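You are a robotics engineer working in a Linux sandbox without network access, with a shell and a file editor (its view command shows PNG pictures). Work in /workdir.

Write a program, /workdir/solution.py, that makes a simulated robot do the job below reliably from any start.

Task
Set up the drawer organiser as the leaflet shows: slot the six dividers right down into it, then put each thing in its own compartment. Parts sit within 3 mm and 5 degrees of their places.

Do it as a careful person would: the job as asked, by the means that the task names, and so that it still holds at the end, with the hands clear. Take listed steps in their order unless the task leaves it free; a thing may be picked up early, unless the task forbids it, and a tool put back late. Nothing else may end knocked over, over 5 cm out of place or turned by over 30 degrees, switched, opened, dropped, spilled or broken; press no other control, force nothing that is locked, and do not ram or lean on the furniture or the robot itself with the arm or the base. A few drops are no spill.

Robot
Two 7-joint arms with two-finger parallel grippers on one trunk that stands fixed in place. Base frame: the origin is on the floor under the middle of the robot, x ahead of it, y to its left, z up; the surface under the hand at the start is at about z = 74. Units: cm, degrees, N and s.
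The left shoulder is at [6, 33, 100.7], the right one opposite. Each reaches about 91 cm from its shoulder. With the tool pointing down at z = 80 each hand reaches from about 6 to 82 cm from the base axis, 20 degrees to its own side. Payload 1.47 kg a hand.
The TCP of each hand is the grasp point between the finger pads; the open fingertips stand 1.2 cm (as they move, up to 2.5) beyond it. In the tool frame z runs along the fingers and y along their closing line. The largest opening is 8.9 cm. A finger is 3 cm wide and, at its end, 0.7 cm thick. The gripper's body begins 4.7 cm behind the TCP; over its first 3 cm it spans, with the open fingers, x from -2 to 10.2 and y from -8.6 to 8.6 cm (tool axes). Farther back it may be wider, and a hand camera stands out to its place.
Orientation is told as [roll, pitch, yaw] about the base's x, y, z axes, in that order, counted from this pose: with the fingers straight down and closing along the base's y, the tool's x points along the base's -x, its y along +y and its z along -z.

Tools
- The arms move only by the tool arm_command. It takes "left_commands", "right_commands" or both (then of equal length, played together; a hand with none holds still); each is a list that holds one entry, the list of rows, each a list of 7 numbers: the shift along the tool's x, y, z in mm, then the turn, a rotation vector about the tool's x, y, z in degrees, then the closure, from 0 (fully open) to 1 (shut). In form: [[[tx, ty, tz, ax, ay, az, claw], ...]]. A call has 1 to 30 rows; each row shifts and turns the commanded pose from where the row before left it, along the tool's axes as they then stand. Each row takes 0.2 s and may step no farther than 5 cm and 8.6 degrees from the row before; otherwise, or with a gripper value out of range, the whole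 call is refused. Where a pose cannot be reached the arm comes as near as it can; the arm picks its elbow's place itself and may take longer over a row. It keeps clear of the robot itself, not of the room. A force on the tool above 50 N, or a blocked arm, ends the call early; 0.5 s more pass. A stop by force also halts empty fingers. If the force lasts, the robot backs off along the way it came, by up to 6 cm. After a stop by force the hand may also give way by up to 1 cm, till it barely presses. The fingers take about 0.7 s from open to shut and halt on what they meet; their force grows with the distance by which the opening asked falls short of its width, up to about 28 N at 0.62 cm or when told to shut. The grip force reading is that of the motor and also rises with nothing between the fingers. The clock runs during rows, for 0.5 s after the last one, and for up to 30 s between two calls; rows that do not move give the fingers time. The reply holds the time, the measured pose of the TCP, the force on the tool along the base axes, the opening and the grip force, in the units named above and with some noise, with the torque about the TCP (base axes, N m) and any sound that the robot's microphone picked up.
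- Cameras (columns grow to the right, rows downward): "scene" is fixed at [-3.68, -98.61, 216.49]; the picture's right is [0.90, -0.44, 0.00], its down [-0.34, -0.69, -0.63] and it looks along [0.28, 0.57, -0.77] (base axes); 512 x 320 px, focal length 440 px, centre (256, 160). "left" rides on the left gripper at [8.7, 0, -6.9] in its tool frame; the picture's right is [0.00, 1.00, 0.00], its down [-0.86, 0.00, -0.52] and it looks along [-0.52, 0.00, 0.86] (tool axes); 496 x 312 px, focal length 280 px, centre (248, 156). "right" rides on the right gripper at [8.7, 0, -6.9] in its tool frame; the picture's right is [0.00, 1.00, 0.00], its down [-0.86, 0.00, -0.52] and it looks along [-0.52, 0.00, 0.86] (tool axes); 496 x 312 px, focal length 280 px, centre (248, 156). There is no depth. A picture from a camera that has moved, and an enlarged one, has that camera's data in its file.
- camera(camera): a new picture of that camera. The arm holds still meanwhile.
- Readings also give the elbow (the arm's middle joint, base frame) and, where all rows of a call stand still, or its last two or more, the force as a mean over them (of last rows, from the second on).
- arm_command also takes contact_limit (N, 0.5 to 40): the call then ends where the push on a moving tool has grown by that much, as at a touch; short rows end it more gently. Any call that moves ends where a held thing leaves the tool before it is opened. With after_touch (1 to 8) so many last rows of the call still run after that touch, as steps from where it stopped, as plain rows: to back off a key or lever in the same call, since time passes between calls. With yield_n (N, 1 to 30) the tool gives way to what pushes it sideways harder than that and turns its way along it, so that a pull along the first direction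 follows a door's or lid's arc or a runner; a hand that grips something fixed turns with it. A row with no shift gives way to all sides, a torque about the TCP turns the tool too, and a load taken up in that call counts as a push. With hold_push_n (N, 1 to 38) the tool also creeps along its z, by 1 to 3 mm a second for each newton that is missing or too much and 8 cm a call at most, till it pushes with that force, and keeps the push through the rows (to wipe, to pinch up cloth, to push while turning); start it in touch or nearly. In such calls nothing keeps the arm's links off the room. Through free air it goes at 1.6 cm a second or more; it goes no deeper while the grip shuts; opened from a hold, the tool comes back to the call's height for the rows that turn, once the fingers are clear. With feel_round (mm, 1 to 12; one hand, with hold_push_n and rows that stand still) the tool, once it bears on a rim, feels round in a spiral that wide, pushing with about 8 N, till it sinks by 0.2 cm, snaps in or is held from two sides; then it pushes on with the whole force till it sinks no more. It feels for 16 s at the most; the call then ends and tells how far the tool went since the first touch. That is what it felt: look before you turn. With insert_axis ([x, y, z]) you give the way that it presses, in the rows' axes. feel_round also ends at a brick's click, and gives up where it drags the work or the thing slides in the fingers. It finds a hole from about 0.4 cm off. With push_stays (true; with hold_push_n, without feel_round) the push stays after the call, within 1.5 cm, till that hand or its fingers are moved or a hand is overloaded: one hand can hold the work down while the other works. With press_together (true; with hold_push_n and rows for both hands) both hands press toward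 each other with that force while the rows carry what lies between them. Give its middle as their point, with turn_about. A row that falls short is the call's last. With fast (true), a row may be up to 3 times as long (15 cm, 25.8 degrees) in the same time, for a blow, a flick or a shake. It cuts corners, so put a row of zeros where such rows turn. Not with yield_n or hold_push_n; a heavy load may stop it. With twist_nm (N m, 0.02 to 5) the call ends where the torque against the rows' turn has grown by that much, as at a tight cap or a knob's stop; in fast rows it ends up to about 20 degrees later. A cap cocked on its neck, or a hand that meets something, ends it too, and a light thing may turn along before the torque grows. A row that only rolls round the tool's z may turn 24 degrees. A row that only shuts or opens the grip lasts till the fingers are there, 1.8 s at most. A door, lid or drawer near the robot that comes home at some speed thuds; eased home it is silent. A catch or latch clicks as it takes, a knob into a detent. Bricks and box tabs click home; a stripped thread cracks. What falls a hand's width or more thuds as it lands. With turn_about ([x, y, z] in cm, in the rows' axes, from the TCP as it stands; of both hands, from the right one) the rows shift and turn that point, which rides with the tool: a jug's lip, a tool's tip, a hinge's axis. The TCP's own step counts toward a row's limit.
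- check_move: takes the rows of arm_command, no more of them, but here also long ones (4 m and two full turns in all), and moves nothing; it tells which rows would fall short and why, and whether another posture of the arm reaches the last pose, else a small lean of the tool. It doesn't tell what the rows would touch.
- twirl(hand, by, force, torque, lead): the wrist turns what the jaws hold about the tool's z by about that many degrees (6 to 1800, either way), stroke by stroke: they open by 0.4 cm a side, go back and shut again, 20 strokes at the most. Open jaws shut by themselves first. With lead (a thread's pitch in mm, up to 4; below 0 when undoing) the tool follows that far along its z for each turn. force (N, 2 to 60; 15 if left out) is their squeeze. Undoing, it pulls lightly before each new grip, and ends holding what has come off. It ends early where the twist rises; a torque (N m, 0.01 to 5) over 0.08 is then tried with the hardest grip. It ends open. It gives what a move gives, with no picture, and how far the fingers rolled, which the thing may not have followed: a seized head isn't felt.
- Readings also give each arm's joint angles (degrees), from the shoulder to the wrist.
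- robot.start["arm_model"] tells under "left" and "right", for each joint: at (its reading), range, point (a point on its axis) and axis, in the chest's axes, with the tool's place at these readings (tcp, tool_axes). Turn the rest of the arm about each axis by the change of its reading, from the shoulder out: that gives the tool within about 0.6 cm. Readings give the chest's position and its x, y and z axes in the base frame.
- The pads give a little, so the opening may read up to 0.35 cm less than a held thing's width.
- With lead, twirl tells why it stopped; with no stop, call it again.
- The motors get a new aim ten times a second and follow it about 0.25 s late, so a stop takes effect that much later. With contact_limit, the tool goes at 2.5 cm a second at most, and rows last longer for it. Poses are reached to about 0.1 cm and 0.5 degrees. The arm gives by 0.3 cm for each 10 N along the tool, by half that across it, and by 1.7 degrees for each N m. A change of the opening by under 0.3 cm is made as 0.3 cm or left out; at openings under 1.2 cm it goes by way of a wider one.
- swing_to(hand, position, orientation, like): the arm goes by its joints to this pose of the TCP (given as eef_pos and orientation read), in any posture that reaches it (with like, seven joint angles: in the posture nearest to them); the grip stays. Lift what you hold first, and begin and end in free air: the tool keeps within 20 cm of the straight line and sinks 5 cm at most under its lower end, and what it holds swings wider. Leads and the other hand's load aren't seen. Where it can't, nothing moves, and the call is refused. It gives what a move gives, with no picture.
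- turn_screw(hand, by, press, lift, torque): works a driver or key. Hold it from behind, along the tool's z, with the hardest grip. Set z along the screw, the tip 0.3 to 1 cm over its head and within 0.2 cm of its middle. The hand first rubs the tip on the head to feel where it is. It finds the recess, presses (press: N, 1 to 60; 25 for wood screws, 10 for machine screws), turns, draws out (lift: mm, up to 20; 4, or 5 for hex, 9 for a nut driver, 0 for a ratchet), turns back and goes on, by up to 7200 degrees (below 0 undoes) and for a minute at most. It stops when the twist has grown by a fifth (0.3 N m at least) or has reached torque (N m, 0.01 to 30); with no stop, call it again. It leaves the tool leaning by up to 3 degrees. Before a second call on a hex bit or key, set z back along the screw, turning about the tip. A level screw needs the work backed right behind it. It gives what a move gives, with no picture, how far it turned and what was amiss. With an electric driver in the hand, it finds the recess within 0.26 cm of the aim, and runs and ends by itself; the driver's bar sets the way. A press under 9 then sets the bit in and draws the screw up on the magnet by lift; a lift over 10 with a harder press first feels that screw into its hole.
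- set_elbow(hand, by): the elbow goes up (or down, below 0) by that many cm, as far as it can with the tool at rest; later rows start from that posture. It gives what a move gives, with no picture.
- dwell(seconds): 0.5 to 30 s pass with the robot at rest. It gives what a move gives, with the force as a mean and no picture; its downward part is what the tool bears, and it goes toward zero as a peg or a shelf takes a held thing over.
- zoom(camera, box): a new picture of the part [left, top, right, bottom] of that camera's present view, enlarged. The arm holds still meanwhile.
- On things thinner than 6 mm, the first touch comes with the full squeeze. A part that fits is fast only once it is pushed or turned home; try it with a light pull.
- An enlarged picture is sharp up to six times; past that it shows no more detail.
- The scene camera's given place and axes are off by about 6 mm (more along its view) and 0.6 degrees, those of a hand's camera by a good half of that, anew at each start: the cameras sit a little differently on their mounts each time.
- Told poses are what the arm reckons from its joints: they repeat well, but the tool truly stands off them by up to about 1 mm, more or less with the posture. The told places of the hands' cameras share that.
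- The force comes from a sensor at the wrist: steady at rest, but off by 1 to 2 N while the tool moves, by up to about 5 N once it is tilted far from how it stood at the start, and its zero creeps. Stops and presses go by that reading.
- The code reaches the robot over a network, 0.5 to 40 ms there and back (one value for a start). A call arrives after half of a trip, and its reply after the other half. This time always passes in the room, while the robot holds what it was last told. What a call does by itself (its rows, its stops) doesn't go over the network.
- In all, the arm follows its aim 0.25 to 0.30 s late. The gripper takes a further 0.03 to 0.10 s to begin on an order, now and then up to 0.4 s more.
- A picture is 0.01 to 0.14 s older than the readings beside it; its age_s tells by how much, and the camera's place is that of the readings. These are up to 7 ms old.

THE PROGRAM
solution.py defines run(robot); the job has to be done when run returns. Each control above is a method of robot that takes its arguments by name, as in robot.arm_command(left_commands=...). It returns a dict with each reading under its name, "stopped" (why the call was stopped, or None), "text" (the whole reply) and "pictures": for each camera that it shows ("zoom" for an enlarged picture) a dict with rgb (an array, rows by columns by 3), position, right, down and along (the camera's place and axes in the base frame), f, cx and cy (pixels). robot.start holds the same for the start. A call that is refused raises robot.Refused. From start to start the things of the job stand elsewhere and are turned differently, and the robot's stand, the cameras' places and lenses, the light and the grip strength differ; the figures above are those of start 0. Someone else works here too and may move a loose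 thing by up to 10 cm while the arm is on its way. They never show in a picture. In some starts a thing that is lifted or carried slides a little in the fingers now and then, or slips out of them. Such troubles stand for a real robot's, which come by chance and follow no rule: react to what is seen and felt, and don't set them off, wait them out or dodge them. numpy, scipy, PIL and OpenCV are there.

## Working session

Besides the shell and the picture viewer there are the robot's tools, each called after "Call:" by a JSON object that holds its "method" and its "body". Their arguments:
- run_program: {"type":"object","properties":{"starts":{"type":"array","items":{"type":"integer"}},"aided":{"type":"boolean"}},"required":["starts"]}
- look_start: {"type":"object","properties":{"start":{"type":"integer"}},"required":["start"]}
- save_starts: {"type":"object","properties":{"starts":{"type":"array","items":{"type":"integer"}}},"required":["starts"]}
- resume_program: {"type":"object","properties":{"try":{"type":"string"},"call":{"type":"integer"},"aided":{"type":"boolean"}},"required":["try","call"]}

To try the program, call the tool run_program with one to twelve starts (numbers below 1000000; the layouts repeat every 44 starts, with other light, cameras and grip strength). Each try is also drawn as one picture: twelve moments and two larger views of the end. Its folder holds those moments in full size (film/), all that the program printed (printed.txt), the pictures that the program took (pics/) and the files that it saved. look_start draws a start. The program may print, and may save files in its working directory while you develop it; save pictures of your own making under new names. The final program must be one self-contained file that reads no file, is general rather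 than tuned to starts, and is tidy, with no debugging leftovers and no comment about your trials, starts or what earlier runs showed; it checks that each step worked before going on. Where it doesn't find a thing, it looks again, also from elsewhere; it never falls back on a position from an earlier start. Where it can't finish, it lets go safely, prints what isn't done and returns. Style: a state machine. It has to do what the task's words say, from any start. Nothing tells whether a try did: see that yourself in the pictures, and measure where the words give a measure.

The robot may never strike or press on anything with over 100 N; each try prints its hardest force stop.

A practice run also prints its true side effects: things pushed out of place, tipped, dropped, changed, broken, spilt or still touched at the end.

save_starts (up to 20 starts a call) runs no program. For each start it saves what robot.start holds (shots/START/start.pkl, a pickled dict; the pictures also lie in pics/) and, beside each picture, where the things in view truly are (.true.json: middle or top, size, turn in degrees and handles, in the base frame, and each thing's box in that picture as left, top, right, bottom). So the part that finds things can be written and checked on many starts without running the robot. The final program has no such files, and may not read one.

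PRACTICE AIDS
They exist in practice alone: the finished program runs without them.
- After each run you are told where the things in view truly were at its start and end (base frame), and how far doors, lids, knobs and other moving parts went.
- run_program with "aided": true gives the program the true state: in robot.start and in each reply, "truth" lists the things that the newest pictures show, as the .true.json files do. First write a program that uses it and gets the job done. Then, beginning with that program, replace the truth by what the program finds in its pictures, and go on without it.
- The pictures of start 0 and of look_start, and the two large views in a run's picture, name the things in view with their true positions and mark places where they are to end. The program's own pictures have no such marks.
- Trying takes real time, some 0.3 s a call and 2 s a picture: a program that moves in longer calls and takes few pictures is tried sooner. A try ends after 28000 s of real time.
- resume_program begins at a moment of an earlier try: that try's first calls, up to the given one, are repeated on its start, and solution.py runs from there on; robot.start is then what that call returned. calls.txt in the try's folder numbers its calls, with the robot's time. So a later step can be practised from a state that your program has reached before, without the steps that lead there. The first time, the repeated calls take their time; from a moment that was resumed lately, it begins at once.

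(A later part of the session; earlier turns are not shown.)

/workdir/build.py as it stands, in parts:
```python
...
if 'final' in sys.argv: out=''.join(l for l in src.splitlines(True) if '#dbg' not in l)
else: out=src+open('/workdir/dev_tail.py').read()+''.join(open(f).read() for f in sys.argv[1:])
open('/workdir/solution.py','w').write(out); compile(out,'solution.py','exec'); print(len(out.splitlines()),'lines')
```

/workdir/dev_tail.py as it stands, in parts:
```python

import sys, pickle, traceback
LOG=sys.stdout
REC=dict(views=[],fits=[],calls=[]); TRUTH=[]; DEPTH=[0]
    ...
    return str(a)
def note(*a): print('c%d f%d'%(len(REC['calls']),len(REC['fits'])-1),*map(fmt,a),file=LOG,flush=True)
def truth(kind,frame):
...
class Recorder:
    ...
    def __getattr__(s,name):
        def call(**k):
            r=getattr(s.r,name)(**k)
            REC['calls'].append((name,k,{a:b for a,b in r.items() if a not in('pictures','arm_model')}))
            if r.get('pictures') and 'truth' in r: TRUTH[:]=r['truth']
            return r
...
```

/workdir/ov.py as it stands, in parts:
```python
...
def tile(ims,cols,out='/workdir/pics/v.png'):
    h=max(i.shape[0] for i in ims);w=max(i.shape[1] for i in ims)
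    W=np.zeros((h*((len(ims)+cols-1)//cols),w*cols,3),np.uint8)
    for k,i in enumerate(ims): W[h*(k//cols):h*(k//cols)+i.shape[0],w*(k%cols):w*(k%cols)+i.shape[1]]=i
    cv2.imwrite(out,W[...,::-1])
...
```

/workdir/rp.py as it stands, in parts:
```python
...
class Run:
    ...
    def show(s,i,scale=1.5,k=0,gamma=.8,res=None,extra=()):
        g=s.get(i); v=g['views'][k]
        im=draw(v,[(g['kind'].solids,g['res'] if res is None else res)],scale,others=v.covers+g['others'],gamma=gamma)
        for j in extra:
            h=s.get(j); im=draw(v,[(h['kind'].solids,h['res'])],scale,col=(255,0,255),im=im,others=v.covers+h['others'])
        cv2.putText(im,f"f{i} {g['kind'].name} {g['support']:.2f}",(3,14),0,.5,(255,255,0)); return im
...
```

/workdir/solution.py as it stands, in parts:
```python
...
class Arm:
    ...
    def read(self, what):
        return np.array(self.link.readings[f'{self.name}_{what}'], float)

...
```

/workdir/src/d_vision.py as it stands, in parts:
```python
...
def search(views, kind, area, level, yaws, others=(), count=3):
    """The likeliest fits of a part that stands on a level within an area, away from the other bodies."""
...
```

```bash
cd /workdir && python - <<'E'
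p='dev_tail.py'; s=open(p).read()
s=s.replace("import sys, pickle, traceback","import sys, pickle, traceback, time\nT0=time.time(); MAXCALLS=1300; MAXWALL=3600")
s=s.replace("            r=getattr(s.r,name)(**k)\n","            if len(REC['calls'])>MAXCALLS or time.time()-T0>MAXWALL: raise SystemError('dev limit')\n            r=getattr(s.r,name)(**k)\n")
s=s.replace("def note(*a): print('c%d f%d'%(len(REC['calls']),len(REC['fits'])-1),*map(fmt,a),file=LOG,flush=True)","def note(*a): print('c%d f%d'%(len(REC['calls']),len(REC['fits'])-1),*map(fmt,a),*(['wall %d'%(time.time()-T0)] if a[0]=='==' else []),file=LOG,flush=True)")
open(p,'w').write(s)
E
ls -la --time-style=full-iso runs/010_start3/ runs/010_start1/ | cut -c30-100 | head -24; ls -la --time-style=full-iso solution.py
for s in 2 5; do head -1500 runs/010_start$s/log.txt > /tmp/l && cp /tmp/l runs/010_start$s/log.txt; done
grep -h -B3 "did not get" runs/010_start{0,1,2,4,5,8}/log.txt | grep " at \[" | cut -c1-200 | awk 'NR%3==1' | head -40; grep -h UNTWIST runs/010_start3/log.txt | head -5
```

```text
 4096 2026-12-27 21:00:46.243673754 +0000 .
 4096 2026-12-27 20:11:13.991807235 +0000 ..
31570 1970-01-01 00:00:00.000000000 +0000 calls.txt
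 4096 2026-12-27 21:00:46.087673761 +0000 film
50553 1970-01-01 00:00:00.000000000 +0000 film.png
28043 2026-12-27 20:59:29.619677196 +0000 log.txt
20480 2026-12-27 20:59:19.915055275 +0000 pics
  867 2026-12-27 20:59:29.619677196 +0000 printed.txt
03362 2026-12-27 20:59:29.783677188 +0000 rec.pkl
67976 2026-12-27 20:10:40.144410897 +0000 solution.py



 4096 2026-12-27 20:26:34.135765912 +0000 .
 4096 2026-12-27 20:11:13.991807235 +0000 ..
12234 1970-01-01 00:00:00.000000000 +0000 calls.txt
 4096 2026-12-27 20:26:34.047765916 +0000 film
04351 1970-01-01 00:00:00.000000000 +0000 film.png
49595 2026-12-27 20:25:54.651767685 +0000 log.txt
12288 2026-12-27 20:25:48.282100595 +0000 pics
   31 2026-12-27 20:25:54.651767685 +0000 printed.txt
75636 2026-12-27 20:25:54.711767683 +0000 rec.pkl
-rw-r--r-- 1 agent agent 67976 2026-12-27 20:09:30.816329346 +0000 solution.py
c463 f184 right at [52.81 8.25 86.56 -116.10 0.10 0.30] err [0.82 -7.82 0.03 -10.89 0.10 0.30] [175 -73 -92 79 -74 90 11] elbow [34 -30 108]
c567 f235 right at [53.16 8.21 86.60 -104.20 0.30 0.20] err [1.17 -7.89 0.07 -13.98 0.30 0.20] [175 -76 -89 79 -76 92 -1] elbow [34 -30 107]
c670 f286 right at [53.15 8.16 86.38 -116.60 0.00 0.10] err [1.10 -7.93 -0.15 -11.27 0.00 0.10] [175 -76 -89 78 -76 92 11] elbow [34 -30 107]
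c816 f330 right at [52.98 8.05 87.66 -135.90 0.00 0.00] err [-0.81 -8.31 0.03 0.48 0.00 0.00] [175 -74 -90 78 -74 92 30] elbow [34 -30 108]
c916 f372 right at [53.10 8.04 87.61 -135.80 0.10 0.10] err [-0.71 -8.38 -0.02 0.51 0.10 0.10] [175 -74 -90 78 -74 92 29] elbow [34 -30 108]
c1020 f414 right at [53.08 8.00 87.64 -135.80 0.00 0.00] err [-0.74 -8.40 0.01 0.54 0.00 0.00] [175 -71 -93 78 -71 90 29] elbow [34 -30 109]
c493 f156 right at [53.12 7.75 88.77 -176.80 -0.10 -0.10] err [1.02 -7.83 0.09 2.55 -0.10 -0.10] [175 -69 -94 78 -69 90 69] elbow [34 -30 110]
c600 f183 right at [52.84 8.02 88.84 -176.50 0.20 0.00] err [0.73 -7.62 0.16 2.79 0.20 0.00] [175 -70 -92 78 -70 91 70] elbow [34 -30 110]
c758 f225 right at [47.16 10.45 87.44 -178.40 0.10 -0.20] err [1.16 -4.82 -0.20 0.86 0.10 -0.20] [175 -70 -92 87 -70 88 80] elbow [34 -30 110]
c861 f243 right at [47.59 10.28 87.83 -178.30 0.00 -0.10] err [1.50 -5.28 0.19 0.99 0.00 -0.10] [175 -71 -91 86 -71 89 79] elbow [34 -30 109]
c964 f261 right at [47.89 10.11 87.76 -178.70 -0.10 0.00] err [1.78 -5.46 0.12 0.58 -0.10 0.00] [175 -69 -93 86 -69 88 79] elbow [33 -29 110]
c1026 f271 right at [49.11 10.44 91.81 -180.30 23.10 -0.10] err [0.10 -0.01 -0.01 -0.30 -0.04 -0.10] [173 -50 -101 99 -75 74 90] elbow [29 -30 118]
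c1052 f275 right at [48.92 10.40 91.81 -180.20 23.10 -0.30] err [-0.05 -0.01 -0.01 -0.20 -0.04 -0.30] [172 -78 -79 100 -99 99 91] elbow [34 -31 107]
c1078 f279 right at [48.91 10.42 91.82 -179.70 23.20 -0.10] err [-0.07 -0.01 -0.00 0.30 0.06 -0.10] [172 -77 -79 100 -99 99 91] elbow [34 -31 107]
c1104 f283 right at [48.99 10.43 91.86 -180.00 23.10 0.20] err [-0.00 -0.01 0.04 0.00 -0.04 0.20] [173 -76 -80 99 -97 98 91] elbow [34 -31 108]
c1130 f287 right at [48.96 10.49 91.85 -180.20 23.00 0.20] err [-0.05 0.05 0.03 -0.20 -0.14 0.20] [173 -75 -81 99 -97 97 91] elbow [34 -31 108]
c1156 f291 right at [48.96 10.46 91.78 -180.00 23.40 0.00] err [-0.00 0.02 -0.04 0.00 0.26 0.00] [172 -75 -81 99 -97 97 91] elbow [34 -31 108]
c1202 f302 right at [48.83 10.04 91.86 -179.90 23.10 0.10] err [-0.08 -0.02 0.04 0.10 -0.04 0.10] [171 -70 -84 100 -92 92 92] elbow [33 -32 111]
c1214 f303 right at [49.04 10.44 91.79 -179.90 23.30 0.10] err [0.06 0.01 -0.03 0.10 0.16 0.10] [172 -72 -83 99 -95 94 91] elbow [34 -31 110]
c1226 f304 right at [49.03 10.39 91.78 -180.00 23.20 0.00] err [0.06 -0.03 -0.04 -0.00 0.06 0.00] [172 -72 -83 99 -95 94 91] elbow [34 -31 110]
c1238 f305 right at [49.03 10.40 91.71 -179.90 23.30 0.10] err [0.04 -0.03 -0.11 0.10 0.16 0.10] [172 -70 -85 99 -93 92 92] elbow [33 -31 111]
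c1250 f306 right at [48.93 10.38 91.83 -179.90 23.20 0.20] err [-0.04 -0.05 0.01 0.10 0.06 0.20] [172 -71 -84 99 -93 93 92] elbow [33 -31 110]
c1262 f307 right at [48.95 10.47 91.76 -180.20 23.00 0.10] err [-0.02 0.02 -0.06 -0.20 -0.14 0.10] [172 -69 -85 99 -91 91 92] elbow [33 -31 111]
c1274 f308 right at [48.95 10.49 91.78 -179.90 23.10 0.00] err [-0.04 0.05 -0.04 0.10 -0.04 0.00] [172 -72 -83 99 -94 94 91] elbow [34 -31 110]
c1286 f309 right at [48.99 10.47 91.85 -180.20 23.10 -0.20] err [-0.03 0.00 0.03 -0.20 -0.04 -0.20] [172 -73 -82 99 -95 95 91] elbow [34 -31 109]
c1298 f310 right at [49.07 10.42 91.70 -180.40 23.20 0.10] err [0.09 -0.03 -0.12 -0.40 0.06 0.10] [172 -69 -85 99 -92 91 92] elbow [33 -31 111]
c1310 f311 right at [49.08 10.36 91.82 -180.00 22.80 -0.20] err [0.08 -0.06 -0.00 -0.00 -0.34 -0.20] [172 -72 -83 99 -94 93 91] elbow [34 -31 110]
c1322 f312 right at [48.98 10.42 91.83 -180.20 23.30 -0.30] err [-0.01 -0.02 0.01 -0.20 0.16 -0.30] [171 -69 -85 99 -92 91 92] elbow [33 -31 111]
c1334 f313 right at [48.99 10.44 91.79 -180.10 23.20 0.00] err [0.00 -0.02 -0.03 -0.10 0.06 0.00] [172 -70 -84 99 -93 92 92] elbow [33 -31 111]
c1346 f314 right at [48.97 10.49 91.82 -179.80 22.80 -0.10] err [-0.03 0.06 -0.00 0.20 -0.34 -0.10] [172 -72 -83 99 -94 94 91] elbow [34 -31 110]
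c1358 f315 right at [49.00 10.38 91.89 -180.00 23.10 -0.50] err [0.01 -0.04 0.07 0.00 -0.04 -0.50] [171 -73 -82 100 -95 94 91] elbow [34 -31 109]
c1370 f316 right at [48.96 10.39 91.82 -179.80 23.10 0.30] err [-0.03 -0.04 -0.00 0.20 -0.04 0.30] [172 -69 -85 99 -92 91 91] elbow [33 -31 111]
c1382 f317 right at [48.98 10.42 91.74 -179.80 23.10 0.10] err [0.00 -0.02 -0.08 0.20 -0.04 0.10] [172 -69 -85 99 -92 91 91] elbow [33 -31 111]
c1394 f318 right at [49.08 10.46 91.83 -180.00 22.90 0.00] err [0.08 0.02 0.01 0.00 -0.24 0.00] [172 -70 -85 99 -92 92 91] elbow [33 -31 111]
c1406 f319 right at [48.98 10.43 91.85 -180.00 23.30 -0.10] err [-0.02 -0.01 0.03 0.00 0.16 -0.10] [172 -72 -83 99 -95 94 91] elbow [34 -31 110]
c1418 f320 right at [48.92 10.36 91.84 -180.00 23.10 -0.10] err [-0.07 -0.07 0.02 -0.00 -0.04 -0.10] [171 -70 -85 99 -92 92 92] elbow [33 -31 111]
c1430 f321 right at [49.05 10.38 91.77 -179.80 23.20 0.20] err [0.07 -0.04 -0.05 0.20 0.06 0.20] [172 -73 -83 99 -95 95 91] elbow [34 -31 109]
c1442 f322 right at [48.96 10.39 91.83 -179.70 22.90 -0.10] err [-0.04 -0.06 0.01 0.30 -0.24 -0.10] [171 -69 -85 99 -91 91 91] elbow [33 -31 111]
c1454 f323 right at [48.99 10.38 91.84 -180.30 23.20 0.10] err [0.02 -0.05 0.02 -0.30 0.06 0.10] [172 -72 -83 99 -94 94 92] elbow [34 -31 110]
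c1466 f324 right at [49.00 10.42 91.89 -179.80 23.30 0.10] err [0.02 -0.02 0.07 0.20 0.16 0.10] [172 -70 -85 99 -92 92 91] elbow [33 -31 111]
c393 f126 right UNTWIST [-139 59 138 134 -34 95 -77] [-19 -37 -5 137 -3 79 -113] [-0.02 0.03 0.01 0.10 -0.10 -0.20] 3.70
```

```bash
cd /workdir && for s in 0 1 2 3 4 5 8 12; do echo "--- $s"; grep -E "SLID|BLOCKED|STOPPED" runs/010_start$s/log.txt | sed -E 's/stopped in row//; s/the force on the tool changed by as much as was asked; the commanded pose now lies on the row.s line, as far along as the tool got/touch/' | cut -c1-170 | head -12; done
```

```text
--- 0
c852 f351 SLID <-0.39 -0.04 0.34|-1.1 1.9 -1.15>
c891 f365 SLID <0.02 -0.00 0.27|0.0 -0.4 -0.00>
c910 f370 SLID <-0.00 0.01 0.71|0.4 -0.3 -0.00>
c950 f384 SLID <0.15 0.01 -0.21|-0.1 -1.8 0.00>
c954 f386 SLID <0.56 0.02 -0.07|0.7 1.5 0.01>
c965 f388 right STOPPED  9 (right hand): touch [40.08 -4.74 81.36 -179.70 -0.10 -0.10] F [-0.60 0.50 0.50] M [-0.07 -0.08 -0.03] w 4.03
c978 f390 right STOPPED  10 (right hand): touch [40.46 -4.75 81.39 -179.70 -0.40 0.10] F [-0.20 0.20 0.70] M [-0.07 -0.06 -0.05] w 4.00
--- 1
c54 f21 BLOCKED 0.42 0.00 0
c64 f25 BLOCKED 0.26 -0.10 0
c74 f29 BLOCKED 0.36 -0.20 0
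c84 f33 BLOCKED 0.35 -0.20 0.13
c94 f37 BLOCKED 0.39 0.00 -0.13
c99 f41 BLOCKED 0.38 0.00 0
c106 f45 BLOCKED 0.41 -0.10 0.20
c116 f49 BLOCKED 0.42 0.00 -0.20
c152 f61 BLOCKED 0.37 0.00 0
c162 f65 BLOCKED 0.36 -0.10 0
c167 f69 BLOCKED 0.34 -0.20 0
c173 f73 BLOCKED 0.32 -0.20 0.13
--- 2
c234 f78 left STOPPED  4 (left hand): touch [46.16 -3.99 80.78 90.40 18.00 -0.20] F [-0.70 0.10 -0.50] M [-0.04 -0.05 0.02] w 5.68
c569 f174 right STOPPED  20 (right hand): touch [58.82 -40.32 81.03 -160.50 0.20 0.10] F [-1.30 0.40 -1.40] M [-0.05 -0.21 0.02] w 2.60
c1001 f267 right STOPPED  19 (right hand): touch [58.74 -30.86 80.02 -170.90 0.10 0.30] F [-1.50 0.50 -0.90] M [-0.05 -0.21 0.03] w 5.08
c1188 f298 SLID <0.19 0.03 -0.18|0.3 -2.4 -0.01>
--- 3
c84 f28 BLOCKED 0.40 0.00 0
c451 f145 SLID <0.14 -0.02 0.21|-0.5 -1.0 0.00>
c529 f173 SLID <-0.09 -0.01 0.01|0.3 1.5 0.00>
--- 4
c73 f28 BLOCKED 0.31 0.00 0
c115 f39 left STOPPED  6 (left hand): touch [49.06 25.93 77.94 178.40 -0.10 0.50] F [0.60 0.20 0.40] M [0.01 -0.02 0.00] w 0.41
c457 f155 SLID <-0.39 -0.02 0.18|-0.1 4.4 0.53>
c500 f167 SLID <0.74 -0.02 -0.38|-0.2 -4.5 0.01>
c504 f169 left STOPPED  5 (left hand): touch [48.65 23.52 81.76 163.60 4.90 -0.20] F [0.00 0.20 0.90] M [-0.05 -0.02 -0.01] w 2.04
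c524 f174 SLID <0.14 -0.01 0.14|-0.2 -4.9 0.01>
c527 f176 SLID <-0.48 -0.06 0.00|-0.7 9.6 -0.06>
c629 f211 SLID <0.59 -0.05 0.25|-1.1 6.1 -0.06>
c630 f211 right STOPPED  11 (right hand): touch [42.78 8.59 80.41 -91.60 -5.10 -1.00] F [-0.10 0.30 -1.50] M [0.14 0.00 0.01] w 4.80
c643 f213 right STOPPED  10 (right hand): touch [42.83 8.18 81.28 -181.20 -0.10 0.00] F [0.20 -0.50 0.80] M [0.06 0.06 0.00] w 4.00
c652 f215 right STOPPED  10 (right hand): touch [42.84 8.27 81.29 -181.20 -0.10 -0.20] F [-0.40 -0.50 1.00] M [0.08 -0.05 -0.01] w 3.96
c664 f217 right STOPPED  11 (right hand): touch [42.91 8.25 81.28 -181.60 0.00 0.10] F [-0.50 -0.40 0.70] M [0.08 -0.03 0.00] w 4.05
--- 5
c55 f21 BLOCKED 0.27 0.00 0
c247 f84 left STOPPED  11 (left hand): touch [53.34 7.68 79.38 92.80 0.00 0.00] F [-0.20 -0.30 0.50] M [0.07 0.01 0.01] w 3.67
c517 f173 SLID <0.20 0.02 -0.23|0.2 -2.3 -0.00>
c521 f175 right STOPPED  6 (right hand): touch [41.63 3.91 80.16 -88.30 2.30 -0.20] F [-0.20 0.10 -1.20] M [-0.03 -0.01 -0.01] w 4.80
c532 f177 right STOPPED  10 (right hand): touch [41.89 3.88 81.36 -178.40 -0.30 0.10] F [-0.30 0.30 1.10] M [-0.04 -0.04 0.00] w 4.00
c541 f179 right STOPPED  10 (right hand): touch [42.09 4.70 81.37 -178.50 0.10 0.00] F [-0.50 0.10 0.90] M [-0.08 -0.05 -0.01] w 4.00
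c551 f181 right STOPPED  10 (right hand): touch [42.01 4.73 81.36 -178.40 -0.30 0.00] F [-1.00 0.00 1.00] M [-0.06 -0.09 -0.02] w 3.95
--- 8
c275 f89 left STOPPED  6 (left hand): the held thing left the tool; the commanded pose is now the measured one [48.67 4.80 86.52 178.80 0.20 -0.10] F [0.70 0.20 0.60] M [
c592 f194 SLID <0.11 -0.03 0.24|-0.6 -1.9 0.01>
c633 f208 SLID <0.61 0.01 -0.37|-0.2 0.9 -0.00>
c635 f209 right STOPPED  5 (right hand): touch [48.83 4.10 82.95 -91.30 -1.30 0.20] F [-0.40 -0.40 -1.00] M [0.09 -0.04 -0.03] w 4.81
c637 f209 right STOPPED  19 (right hand): touch [65.06 -11.75 79.84 -180.40 -0.20 0.10] F [-0.40 -0.20 -0.10] M [0.07 -0.04 -0.02] w 4.81
c668 f214 SLID <0.19 -0.03 -0.20|-0.5 -2.7 0.01>
c671 f216 SLID <-0.21 0.00 0.09|0.6 4.1 0.02>
--- 12
c230 f77 right STOPPED  6 (right hand): touch [49.59 -14.15 80.94 -83.10 17.90 -0.10] F [-0.40 0.30 0.00] M [-0.02 -0.02 0.00] w 5.68
c266 f96 right STOPPED  8 (right hand): touch [49.52 -14.12 80.87 -83.30 18.20 -0.40] F [-1.00 0.10 -0.40] M [0.01 -0.07 -0.02] w 5.68
c301 f115 right STOPPED  8 (right hand): touch [49.60 -14.15 80.86 -82.90 18.30 0.70] F [-0.40 0.00 -0.40] M [0.04 -0.08 -0.02] w 5.68
c339 f134 right STOPPED  8 (right hand): touch [49.53 -14.18 80.89 -83.30 17.70 -0.30] F [-1.50 0.20 -0.70] M [0.02 -0.06 -0.01] w 5.68
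c555 f215 SLID <0.36 -0.01 -0.17|0.0 -2.2 -0.00>
c556 f215 left STOPPED  8 (left hand): touch [54.53 -9.11 80.63 142.10 13.80 0.20] F [0.80 0.10 0.30] M [-0.03 0.15 -0.04] w 3.56
c711 f262 SLID <-0.08 0.03 -0.01|0.4 1.6 0.01>
c714 f264 SLID <0.71 0.02 -0.21|0.4 -2.3 -0.01>
c726 f266 right STOPPED  10 (right hand): touch [49.74 -14.24 81.33 -172.80 0.10 0.00] F [-0.60 0.00 -1.00] M [-0.04 -0.11 0.00] w 4.04
c737 f268 right STOPPED  10 (right hand): touch [49.94 -13.92 81.33 -172.90 0.10 -0.10] F [-0.90 0.20 -1.30] M [-0.05 -0.12 -0.01] w 4.00
c747 f270 right STOPPED  10 (right hand): touch [49.69 -14.10 81.32 -173.10 -0.10 0.10] F [-0.80 -0.20 -0.80] M [0.01 -0.08 0.01] w 4.00
c758 f272 right STOPPED  10 (right hand): touch [49.96 -14.12 81.33 -172.80 0.20 0.10] F [-0.20 0.20 -1.20] M [-0.03 -0.05 0.01] w 3.96
```

```bash
cd /workdir && python - <<'E'
import re
for s in (0,1,2,3,4,5,8,12):
    name=None; out=[]
    for l in open(f'runs/010_start{s}/log.txt'):
        m=re.search(r'== PICK (.*) [\d.]+',l)
        if m: name=m.group(1); k=0
        m=re.search(r'(f\d+) in hand <(.*?)> -> <(.*?)> ([\d.]+) (\d+) px ([\d.]+) ([\d.]+) (TRUE-\[.*?\] yaw \S+ tilt \d+)?',l)
        if m:
            k+=1
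            t=m.group(8); tv=[float(x) for x in re.search(r'\[(.*?)\]',t).group(1).split()] if t else [0,0,0]
            tilt=int(t.split()[-1]) if t else 0
            if (k>1 and float(m.group(6))>2) or max(map(abs,tv))>0.22 or tilt>2: out.append(f'{s} {m.group(1)} {name[:12]} k{k} s{m.group(4)} px{m.group(6)} {t}')
    print('\n'.join(out[:22]))
E
```

```text
0 f365 staple box k3 s0.85 px3.78 TRUE-[0.02 0.01 -0.30] yaw 0 tilt 0
0 f370 paper clip t k2 s0.76 px10.05 TRUE-[0.00 -0.01 -0.70] yaw 0 tilt 1
0 f384 hole punch k2 s0.69 px3.27 TRUE-[0.04 0.04 -0.02] yaw 0 tilt 1
0 f386 hole punch k3 s0.59 px11.61 TRUE-[0.02 -0.01 -0.26] yaw 0 tilt 2
1 f240 stamp tin k2 s0.81 px2.15 None
1 f476 hole punch k3 s0.69 px8.77 TRUE-[0.01 0.03 0.12] yaw -1 tilt 1
1 f496 hole punch k2 s0.64 px5.77 TRUE-[-0.01 0.05 0.11] yaw 0 tilt 0
1 f498 hole punch k3 s0.67 px11.41 TRUE-[0.08 0.22 0.44] yaw 0 tilt 3
2 f298 hole punch k2 s0.77 px3.52 TRUE-[-0.03 0.02 0.03] yaw -0 tilt 0
3 f145 correction f k3 s0.81 px4.20 TRUE-[-0.01 -0.08 -0.33] yaw 0 tilt 0
3 f173 hole punch k3 s0.75 px2.08 TRUE-[0.03 -0.06 -0.02] yaw -0 tilt 0
4 f155 address stam k3 s0.82 px2.06 TRUE-[0.08 -0.01 -0.03] yaw 1 tilt 0
4 f162 address stam k3 s0.73 px2.14 TRUE-[-0.06 0.01 0.05] yaw -0 tilt 0
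4 f167 correction f k2 s0.74 px2.61 TRUE-[0.01 0.04 -0.02] yaw 0 tilt 0
4 f169 correction f k3 s0.71 px0.37 TRUE-[-0.42 0.15 -0.41] yaw 0 tilt 4
4 f174 correction f k2 s0.75 px2.64 TRUE-[-0.06 0.04 -0.03] yaw 0 tilt 1
4 f176 correction f k3 s0.71 px4.70 TRUE-[0.07 -0.14 0.09] yaw 0 tilt 5
4 f181 correction f k2 s0.76 px2.54 TRUE-[0.04 0.04 -0.04] yaw 0 tilt 1
4 f211 hole punch k3 s0.42 px21.18 TRUE-[0.03 0.12 -0.06] yaw 0 tilt 0
4 f225 hole punch k2 s0.75 px7.51 TRUE-[0.06 0.18 0.09] yaw 0 tilt 1
4 f236 hole punch k2 s0.71 px2.01 TRUE-[-0.02 0.09 0.08] yaw 0 tilt 1
4 f238 hole punch k3 s0.29 px15.09 TRUE-[0.07 0.12 0.08] yaw -0 tilt 0
4 f244 hole punch k2 s0.67 px10.17 TRUE-[0.07 0.17 0.15] yaw -1 tilt 1
4 f246 hole punch k3 s0.73 px2.04 TRUE-[-0.06 -0.39 0.11] yaw -0 tilt 1
5 f173 hole punch k2 s0.74 px4.16 TRUE-[0.10 0.00 -0.00] yaw 0 tilt 1
5 f175 hole punch k3 s0.73 px0.32 TRUE-[0.00 -0.02 -0.18] yaw 0 tilt 3
8 f182 correction f k3 s0.70 px2.32 TRUE-[-0.00 0.01 -0.03] yaw 0 tilt 0
8 f194 paper clip t k2 s0.69 px3.47 TRUE-[-0.07 0.05 -0.27] yaw 0 tilt 1
8 f208 hole punch k2 s0.52 px8.78 TRUE-[-0.07 0.00 0.03] yaw 0 tilt 1
8 f214 hole punch k2 s0.70 px4.03 TRUE-[-0.07 -0.06 0.01] yaw 0 tilt 0
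8 f216 hole punch k3 s0.68 px5.31 TRUE-[-0.10 -0.00 -0.21] yaw 0 tilt 3
12 f159 stamp tin k2 s0.88 px2.33 None
12 f262 hole punch k2 s0.63 px2.05 TRUE-[-0.04 0.02 -0.01] yaw 0 tilt 0
12 f264 hole punch k3 s0.65 px8.84 TRUE-[-0.02 0.01 -0.04] yaw 0 tilt 1
```

```bash
cd /workdir && sed -n '/== PICK long/,$p' runs/010_start1/log.txt | grep -vE "settled|==" | head -48 | cut -c1-200; grep -h "watch" runs/010_start{0,2,3,4,5,8,12}/log.txt | sed -E 's/c[0-9]+ //; s/\|-?1[0-9.]+ / /g' | cut -c1-170 | awk '{print}' | head -50
```

```text
c36 f16 right at [38.29 -1.33 95.86 -298.30 -23.90 0.10] err [0.08 0.07 0.08 -0.30 -0.04 0.10] [-116 17 158 143 3 30 157] elbow [5 -37 130]
c38 f16 left at [53.04 50.33 86.05 179.90 -0.10 0.10] err [0.04 0.05 0.05 -0.12 -0.10 0.10] [-24 13 4 118 -1 48 -19] elbow [16 37 128]
c39 f17 above fit(<52.98 50.31 74.60|0.0 0.0 0.11> s0.80 n336) [-0.02 0.04 0.00] TRUE-[1.52 -0.01 0.00] yaw -0 tilt 0
c42 f17 gripped 0.40 0.40 25.60 [0.40 -0.10 -0.10]
c44 f17 left at [50.25 16.38 85.41 88.60 -0.10 0.10] err [-0.08 -0.05 -0.15 0.02 -0.10 0.10] [-7 10 29 125 -7 45 -65] elbow [16 31 128]
c46 f18    track <0.00 0.03 0.00|0.0 0.0 -0.16> 0.96 76
c47 f19    side box <-0.04 -0.02 0.00|0.0 0.0 0.27> 0.91
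c47 f21 watch <-0.01 0.00 3.43|180.0 -0.3 0.00> -> <0.17 -0.00 3.47|180.0 -0.5 0.00> 0.66 279 both <0.18 -0.00 3.46|180.0 -0.5 0.00> 0.73 TRUE-[-0.07 -1.35 -0.00] yaw 0 tilt 1
c54 f21    down 2.70 [0.04 -0.02 2.83 0.19 0.69 -0.20] F [0.00 -0.60 3.20] M [-0.42 0.04 -0.01] tip 0.42
c54 f21 BLOCKED 0.42 0.00 0
c56 f22    track <0.00 -0.02 0.00|0.0 0.0 0.03> 0.93 75
c57 f23    side box <-0.04 0.01 0.00|0.0 0.0 0.21> 0.93
c57 f25 watch <0.18 -0.00 3.46|180.0 -0.5 0.00> -> <0.14 -0.00 3.48|180.0 -0.4 0.00> 0.65 278 both <0.14 -0.00 3.48|180.0 -0.4 0.00> 0.73 TRUE-[-0.10 -1.34 0.08] yaw 0 tilt 0
c64 f25    down 2.70 [0.02 -0.07 2.91 -0.35 0.53 -0.10] F [0.20 -0.80 2.00] M [-0.26 -0.01 0.05] tip 0.26
c64 f25 BLOCKED 0.26 -0.10 0
c66 f26    track <0.00 0.02 0.00|0.0 0.0 -0.03> 0.96 75
c67 f27    side box <-0.04 -0.02 0.00|0.0 0.0 0.25> 0.92
c67 f29 watch <0.14 -0.00 3.48|180.0 -0.4 0.00> -> <-0.19 -0.00 3.49|180.0 -0.2 0.00> 0.64 278 both <-0.21 -0.00 3.48|180.0 -0.2 0.00> 0.72 TRUE-[-0.10 -1.71 0.08] yaw -0 tilt 0
c74 f29    down 2.70 [0.09 -0.05 2.81 -0.32 0.95 0.40] F [0.50 0.30 3.10] M [-0.36 0.11 -0.03] tip 0.36
c74 f29 BLOCKED 0.36 -0.20 0
c76 f30    track <-0.00 -0.02 0.00|0.0 0.0 -0.04> 0.95 76
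c77 f31    side box <-0.04 0.01 0.00|0.0 0.0 0.29> 0.92
c77 f33 watch <-0.21 -0.00 3.48|180.0 -0.2 0.00> -> <-0.41 -0.00 3.47|180.0 -0.3 0.00> 0.63 279 both <-0.35 -0.00 3.48|180.0 -0.3 0.00> 0.72 TRUE-[-0.11 -1.92 0.02] yaw -0 tilt 0
c84 f33    down 2.70 [0.06 0.01 2.89 -0.28 0.57 -0.10] F [0.30 -0.10 2.30] M [-0.35 0.06 0.00] tip 0.35
c84 f33 BLOCKED 0.35 -0.20 0.13
c86 f34    track <0.00 0.01 0.00|0.0 0.0 -0.03> 0.96 75
c87 f35    side box <-0.04 -0.01 0.00|0.0 0.0 0.32> 0.92
c87 f37 watch <-0.35 -0.00 3.48|180.0 -0.3 0.00> -> <-0.52 -0.00 3.47|180.0 -0.3 0.00> 0.64 279 both <-0.50 -0.00 3.47|180.0 -0.3 0.00> 0.71 TRUE-[-0.12 -1.98 0.07] yaw -0 tilt 0
c94 f37    down 2.70 [0.05 -0.12 2.78 -0.25 0.98 -0.30] F [0.60 -0.50 2.90] M [-0.39 0.04 0.04] tip 0.39
c94 f37 BLOCKED 0.39 0.00 -0.13
c96 f38    track <0.00 -0.01 0.00|0.0 0.0 0.07> 0.93 75
c97 f39    side box <-0.03 -0.00 0.00|0.0 0.0 0.24> 0.92
c97 f41 watch <-0.50 -0.00 3.47|180.0 -0.3 0.00> -> <-0.68 -0.00 3.46|180.0 -0.1 0.00> 0.63 280 both <-0.69 -0.00 3.46|180.0 -0.1 0.00> 0.73 TRUE-[-0.08 -2.23 0.07] yaw -0 tilt 0
c99 f41    down 2.70 [0.09 0.03 2.87 0.18 0.89 -0.00] F [-0.60 -0.40 3.60] M [-0.38 -0.03 -0.04] tip 0.38
c99 f41 BLOCKED 0.38 0.00 0
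c101 f42    track <0.00 0.01 0.00|0.0 0.0 -0.00> 0.96 75
c102 f43    side box <-0.04 -0.02 0.00|0.0 0.0 0.25> 0.92
c102 f45 watch <-0.69 -0.00 3.46|180.0 -0.1 0.00> -> <-0.76 -0.00 3.48|180.0 -0.0 0.00> 0.61 279 both <-0.77 0.00 3.47|180.0 -0.0 0.00> 0.71 TRUE-[-0.05 -2.33 0.00] yaw 0 tilt 0
c106 f45    down 2.70 [0.02 0.01 2.86 0.28 0.86 -0.00] F [0.60 -0.30 2.90] M [-0.41 0.04 0.05] tip 0.41
c106 f45 BLOCKED 0.41 -0.10 0.20
c108 f46    track <0.00 -0.02 0.00|0.0 0.0 0.01> 0.96 75
c109 f47    side box <-0.04 0.01 0.00|0.0 0.0 0.23> 0.93
c109 f49 watch <-0.77 0.00 3.47|180.0 -0.0 0.00> -> <-1.12 0.00 3.47|180.0 0.0 0.00> 0.65 270 both <-1.11 0.00 3.46|180.0 0.0 0.00> 0.74 TRUE-[-0.11 -2.60 0.04] yaw 0 tilt 0
c116 f49    down 2.70 [0.09 -0.01 2.80 0.07 0.91 -0.40] F [-0.40 0.40 3.70] M [-0.42 0.04 -0.06] tip 0.42
c116 f49 BLOCKED 0.42 0.00 -0.20
c117 f49 TROUBLE the long divider does not go into its slots
c118 f49 left at [53.07 50.34 85.66 180.00 0.00 0.00] err [0.09 0.02 0.00 -0.11 0.00 0.00] [-25 13 5 118 -1 47 -18] elbow [17 37 127]
c124 f49 right at [32.11 -46.09 103.92 -90.00 0.10 0.20] err [0.11 -0.09 -0.08 0.00 0.10 0.20] [-106 86 138 130 -51 121 -53] elbow [1 -61 106]
f21 watch <0.02 0.00 3.45 0.0 0.00> -> <0.03 0.00 3.46 0.2 0.00> 0.86 289 both <-0.00 0.00 3.45 0.1 0.00> 0.90 TRUE-[-0.01 -0.01 0.01] yaw 0 tilt 0
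f28 watch <-0.02 0.00 3.42 -0.3 0.00> -> <-0.01 -0.00 3.48 -0.1 0.00> 0.86 266 both <-0.05 -0.00 3.46 -0.2 0.00> 0.88 TRUE-[-0.04 -0.04 0.04] yaw 0 tilt 0
f35 watch <-0.04 0.00 3.45 -0.2 0.00> -> <-0.10 0.00 3.48 -0.2 0.00> 0.78 266 both <-0.10 0.00 3.48 -0.2 0.00> 0.85 TRUE-[0.07 0.03 0.02] yaw -0 tilt 0
f42 watch <-0.02 0.00 3.40 0.0 0.00> -> <-0.13 0.00 3.41 -0.0 0.00> 0.80 281 both <-0.13 0.00 3.41 -0.0 0.00> 0.85 TRUE-[-0.05 -0.01 -0.01] yaw 0 tilt 0
f49 watch <-0.00 0.00 3.40 0.0 0.00> -> <-0.01 0.00 3.45 -0.2 0.00> 0.84 278 both <-0.00 0.00 3.44 -0.1 0.00> 0.89 TRUE-[0.02 -0.03 0.00] yaw -0 tilt 0
f57 watch <-1.86 0.00 3.45 0.0 0.00> -> <-1.94 0.00 3.40 -0.2 0.00> 0.85 220 both <-1.91 0.00 3.40 -0.2 0.00> 0.87 TRUE-[0.03 0.03 0.01] yaw 0 tilt 0
f21 watch <-0.03 0.00 3.41 0.0 0.00> -> <0.11 -0.00 3.42 0.3 0.00> 0.88 283 both <0.11 0.00 3.42 0.3 0.00> 0.86 TRUE-[-0.08 0.10 0.01] yaw -0 tilt 0
f28 watch <-0.01 0.00 3.51 0.1 0.00> -> <-0.15 0.00 3.54 0.1 0.00> 0.88 266 both <-0.16 0.00 3.52 -0.0 0.00> 0.84 TRUE-[-0.04 -0.00 0.06] yaw 0 tilt 0
f35 watch <-0.02 0.00 3.54 0.2 0.00> -> <-0.10 0.00 3.52 1.0 0.00> 0.82 265 both <-0.10 0.00 3.52 1.0 0.00> 0.87 TRUE-[-0.03 0.03 -0.03] yaw 1 tilt 0
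f42 watch <-0.06 0.00 3.44 -0.1 -0.00> -> <-0.02 0.00 3.48 -0.2 -0.00> 0.84 281 both <-0.02 0.00 3.48 -0.2 -0.00> 0.88 TRUE-[-0.11 0.04 -0.00] yaw -0 tilt 0
f49 watch <0.05 0.00 3.47 -0.1 0.00> -> <0.02 0.00 3.50 -0.2 0.00> 0.88 276 both <0.02 0.00 3.50 -0.2 0.00> 0.92 TRUE-[0.02 -0.02 -0.00] yaw -0 tilt 1
f57 watch <-1.90 0.00 3.42 0.0 0.00> -> <-1.97 0.00 3.42 -0.0 0.00> 0.85 222 both <-1.96 0.00 3.42 -0.0 0.00> 0.88 TRUE-[0.05 0.01 0.00] yaw -0 tilt 0
f21 watch <-0.02 0.00 3.39 0.1 0.00> -> <-0.01 0.00 3.40 0.1 0.00> 0.75 306 both <-0.03 0.00 3.41 0.1 0.00> 0.84 TRUE-[0.02 -0.07 0.02] yaw -1 tilt 0
f28 watch <-0.04 0.00 3.44 0.1 0.00> -> <0.57 -0.00 3.42 0.3 0.00> 0.70 279 both <0.54 0.00 3.41 0.3 0.00> 0.80 TRUE-[0.01 -0.57 0.03] yaw 0 tilt 0
f32 watch <0.54 0.00 3.41 0.3 0.00> -> <1.04 0.00 3.45 0.6 0.00> 0.78 285 both <1.05 0.00 3.44 0.6 0.00> 0.86 TRUE-[-0.04 -0.12 0.05] yaw 0 tilt 0
f39 watch <-0.04 0.00 3.45 0.3 0.00> -> <-0.12 0.00 3.41 0.3 0.00> 0.86 258 both <-0.12 0.00 3.40 0.3 0.00> 0.89 TRUE-[0.03 -0.02 -0.02] yaw -0 tilt 0
f46 watch <0.01 0.00 3.51 0.0 0.00> -> <0.02 -0.00 3.46 -0.0 0.00> 0.87 276 both <0.02 -0.00 3.45 0.0 0.00> 0.89 TRUE-[-0.05 -0.05 -0.00] yaw 0 tilt 0
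f53 watch <0.00 0.00 3.50 -0.1 0.00> -> <-0.01 0.00 3.57 0.0 0.00> 0.88 271 both <-0.01 0.00 3.57 -0.0 0.00> 0.89 TRUE-[0.02 -0.02 -0.01] yaw 0 tilt 0
f61 watch <-1.90 0.00 3.45 0.1 0.00> -> <-1.80 0.00 3.39 0.2 0.00> 0.91 211 both <-1.84 0.00 3.38 0.3 0.00> 0.89 TRUE-[-0.08 -0.09 -0.07] yaw 0 tilt 0
f21 watch <-0.04 0.00 3.46 -0.2 0.00> -> <0.01 0.00 3.58 0.1 0.00> 0.88 300 both <0.01 -0.00 3.59 0.1 0.00> 0.86 TRUE-[0.02 -0.01 0.16] yaw 0 tilt 0
f28 watch <-0.01 0.00 3.38 0.0 0.00> -> <0.04 0.00 3.47 0.3 0.00> 0.89 267 both <0.00 -0.00 3.45 0.2 0.00> 0.89 TRUE-[0.04 -0.04 0.08] yaw -0 tilt 0
f32 watch <0.00 -0.00 3.45 0.2 0.00> -> <-0.03 -0.00 3.50 0.2 0.00> 0.88 263 both <-0.01 -0.00 3.49 0.2 0.00> 0.84 TRUE-[-0.04 -0.07 0.13] yaw 1 tilt 0
f39 watch <0.03 0.00 3.44 0.0 0.00> -> <-0.03 -0.00 3.58 0.0 0.00> 0.88 269 both <-0.03 -0.00 3.58 0.0 0.00> 0.91 TRUE-[0.10 0.05 0.16] yaw -0 tilt 0
f46 watch <-0.05 0.00 3.43 -0.1 0.00> -> <-0.17 0.00 3.57 -0.3 0.00> 0.88 282 both <-0.17 0.00 3.57 -0.3 0.00> 0.84 TRUE-[0.04 0.01 0.14] yaw -0 tilt 0
f53 watch <-0.02 0.00 3.45 0.2 0.00> -> <-0.17 0.00 3.57 0.0 0.00> 0.89 301 both <-0.17 0.00 3.57 0.0 0.00> 0.92 TRUE-[0.01 0.04 0.11] yaw -0 tilt 0
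f61 watch <-1.94 0.00 3.44 -0.2 0.00> -> <-1.97 -0.00 3.48 -0.1 0.00> 0.89 225 both <-1.97 -0.00 3.48 -0.0 0.00> 0.89 TRUE-[0.11 0.07 0.07] yaw -0 tilt 0
f21 watch <0.01 0.00 3.51 0.1 0.00> -> <-0.04 0.00 3.49 0.1 0.00> 0.86 302 both <-0.05 0.00 3.50 0.1 0.00> 0.87 TRUE-[0.03 -0.01 0.04] yaw 0 tilt 0
f25 watch <-0.05 0.00 3.50 0.1 0.00> -> <-0.11 0.00 3.50 0.1 0.00> 0.86 303 both <-0.07 0.00 3.51 0.1 0.00> 0.82 TRUE-[0.06 -0.05 -0.07] yaw 0 tilt 0
f32 watch <0.03 0.00 3.42 0.0 0.00> -> <-0.11 0.00 3.39 0.1 0.00> 0.90 265 both <-0.13 0.00 3.42 0.2 0.00> 0.92 TRUE-[0.01 -0.07 0.03] yaw 0 tilt 0
f39 watch <-0.02 0.00 3.51 -0.1 0.00> -> <0.00 -0.00 3.46 -0.3 0.00> 0.89 260 both <0.00 -0.00 3.46 -0.3 0.00> 0.87 TRUE-[0.02 0.09 -0.00] yaw -0 tilt 0
f46 watch <-0.04 0.00 3.49 0.1 0.00> -> <-0.12 0.00 3.41 -0.0 0.00> 0.86 277 both <-0.12 0.00 3.41 -0.0 0.00> 0.90 TRUE-[0.05 0.08 -0.05] yaw -0 tilt 0
f53 watch <-0.04 0.00 3.49 0.1 0.00> -> <-0.02 -0.00 3.43 -0.0 0.00> 0.90 277 both <-0.02 -0.00 3.44 -0.0 0.00> 0.88 TRUE-[0.02 -0.00 -0.05] yaw 0 tilt 0
f61 watch <-1.88 0.00 3.51 -0.1 0.00> -> <-1.95 0.00 3.44 -0.3 0.00> 0.88 214 both <-1.93 0.00 3.44 -0.4 0.00> 0.90 TRUE-[0.06 0.03 -0.04] yaw -0 tilt 0
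f21 watch <0.01 0.00 3.50 0.2 0.00> -> <-0.03 0.00 3.44 0.6 0.00> 0.73 277 both <-0.04 0.00 3.42 0.5 0.00> 0.75 TRUE-[-0.03 0.06 -0.10] yaw 0 tilt 0
f28 watch <0.02 0.00 3.37 0.2 0.00> -> <0.15 0.00 3.37 0.4 0.00> 0.78 261 both <0.14 0.00 3.33 0.2 0.00> 0.77 TRUE-[-0.06 0.06 -0.02] yaw 0 tilt 0
f35 watch <0.00 0.00 3.44 -0.1 0.00> -> <-0.06 0.00 3.64 -0.2 0.00> 0.80 266 both <-0.06 -0.00 3.63 -0.1 0.00> 0.81 TRUE-[0.10 0.03 -0.01] yaw 0 tilt 0
f42 watch <0.02 0.00 3.44 0.3 0.00> -> <-0.02 0.00 3.45 0.1 0.00> 0.78 282 both <-0.02 0.00 3.44 0.2 0.00> 0.79 TRUE-[-0.11 -0.02 0.06] yaw 1 tilt 0
f49 watch <-0.04 0.00 3.58 -0.3 0.00> -> <0.04 -0.00 3.58 -0.5 0.00> 0.83 281 both <0.04 -0.00 3.57 -0.5 0.00> 0.84 TRUE-[-0.07 0.00 0.03] yaw -0 tilt 0
f57 watch <-1.91 0.00 3.39 0.1 0.00> -> <-1.84 0.00 3.38 -0.2 0.00> 0.84 219 both <-1.95 0.00 3.38 -0.1 0.00> 0.82 TRUE-[0.01 0.00 -0.03] yaw -0 tilt 0
f21 watch <0.00 0.00 3.39 0.2 0.00> -> <0.09 0.00 3.35 0.4 0.00> 0.85 310 both <0.08 0.00 3.35 0.3 0.00> 0.85 TRUE-[-0.03 0.05 -0.01] yaw 0 tilt 0
f28 watch <-0.01 0.00 3.42 0.0 0.00> -> <0.01 0.00 3.40 -0.1 0.00> 0.90 278 both <-0.03 0.00 3.40 -0.0 0.00> 0.91 TRUE-[-0.08 -0.03 0.02] yaw 0 tilt 0
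f35 watch <0.05 0.00 3.40 0.0 0.00> -> <-0.05 0.00 3.40 0.0 0.00> 0.91 251 both <-0.06 0.00 3.41 -0.1 0.00> 0.89 TRUE-[0.04 0.01 -0.02] yaw 0 tilt 1
f42 watch <-0.01 0.00 3.42 0.1 0.00> -> <-0.00 0.00 3.44 -0.0 0.00> 0.89 270 both <-0.00 0.00 3.44 -0.0 0.00> 0.91 TRUE-[-0.04 0.01 -0.03] yaw 0 tilt 0
f49 watch <-0.03 0.00 3.41 0.1 -0.00> -> <-0.15 0.00 3.41 -0.0 -0.00> 0.89 249 both <-0.15 0.00 3.40 0.0 -0.00> 0.91 TRUE-[0.01 -0.02 0.02] yaw 0 tilt 0
f57 watch <-1.99 0.00 3.24 -6.2 0.00> -> <-1.98 0.00 3.26 -6.4 0.00> 0.89 198 both <-1.99 0.00 3.26 -6.2 0.00> 0.91 TRUE-[0.00 -0.05 -0.02] yaw 0 tilt 0
```

```bash
cd /workdir && grep -E "search (long|cross|short)" runs/010_start{1,3}/log.txt | head -7 | cut -c1-170;  grep -E "search (long|cross|short)" runs/010_start3/log.txt | head -6 | cut -c1-170; python - <<'E'
from rp import *
r=Run('010_start1')
ims=[r.show(14,1,k=0,extra=[15]),r.show(14,1,k=1,extra=[15]),r.show(17,1),r.show(20,1),r.show(244,1),r.show(478,1)]
r=Run('010_start0')
ims+=[r.show(80,1),r.show(382,1),r.show(390,1)]
tile(ims,3)
E
```

```text
runs/010_start1/log.txt:c34 f11 search cross divider 0.69 fit(<54.52 43.87 74.60|0.0 0.0 -0.08> s0.85 n526) TRUE-[-0.02 0.03 0.00] yaw 0 tilt 0 
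runs/010_start1/log.txt:c34 f12 search cross divider 0.70 fit(<54.52 47.09 74.60|0.0 0.0 -0.13> s0.83 n558) TRUE-[-0.02 0.01 0.00] yaw 0 tilt 0 
runs/010_start1/log.txt:c34 f13 search cross divider 0.71 fit(<54.52 40.68 74.60|0.0 0.0 -0.04> s0.80 n528) TRUE-[-0.02 0.02 0.00] yaw 0 tilt 0 
runs/010_start1/log.txt:c34 f14 search long divider 0.48 fit(<53.00 50.27 74.60|0.0 0.0 0.02> s0.73 n749) TRUE-[1.50 0.03 0.00] yaw -0 tilt 0 
runs/010_start1/log.txt:c34 f15 search long divider 0.41 fit(<53.85 53.44 74.60|0.0 0.0 0.01> s0.76 n790) TRUE-[0.65 0.06 0.00] yaw -0 tilt 0 
runs/010_start1/log.txt:c34 f16 search short divider 0.69 fit(<54.46 37.45 74.60|0.0 0.0 0.20> s0.89 n382) TRUE-[0.04 0.05 0.00] yaw -0 tilt 0 
runs/010_start1/log.txt:c132 f51 search cross divider 0.68 fit(<54.51 43.86 74.60|0.0 0.0 0.04> s0.86 n527) TRUE-[-0.01 0.04 0.00] yaw -0 tilt 0 [moved 0.02]
c34 f11 search cross divider 0.59 fit(<59.41 30.74 74.60|0.0 0.0 0.03> s0.95 n528) TRUE-[0.09 -0.04 0.00] yaw -0 tilt 0 
c34 f12 search cross divider 0.58 fit(<59.40 37.14 74.60|0.0 0.0 0.01> s0.94 n525) TRUE-[0.10 -0.04 0.00] yaw -0 tilt 0 
c34 f13 search cross divider 0.60 fit(<59.41 33.94 74.60|0.0 0.0 0.02> s0.85 n526) TRUE-[0.09 -0.04 0.00] yaw -0 tilt 0 
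c34 f14 search long divider 0.38 fit(<59.54 40.33 74.60|0.0 0.0 0.02> s0.88 n728) TRUE-[-0.04 -0.03 0.00] yaw -0 tilt 0 
c34 f15 search long divider 0.37 fit(<58.45 43.52 74.60|0.0 0.0 0.02> s0.79 n720) TRUE-[1.05 -0.02 0.00] yaw -0 tilt 0 
c34 f16 search short divider 0.60 fit(<59.53 27.55 74.60|0.0 0.0 -0.06> s0.82 n382) TRUE-[-0.03 -0.05 0.00] yaw 0 tilt 0 
```

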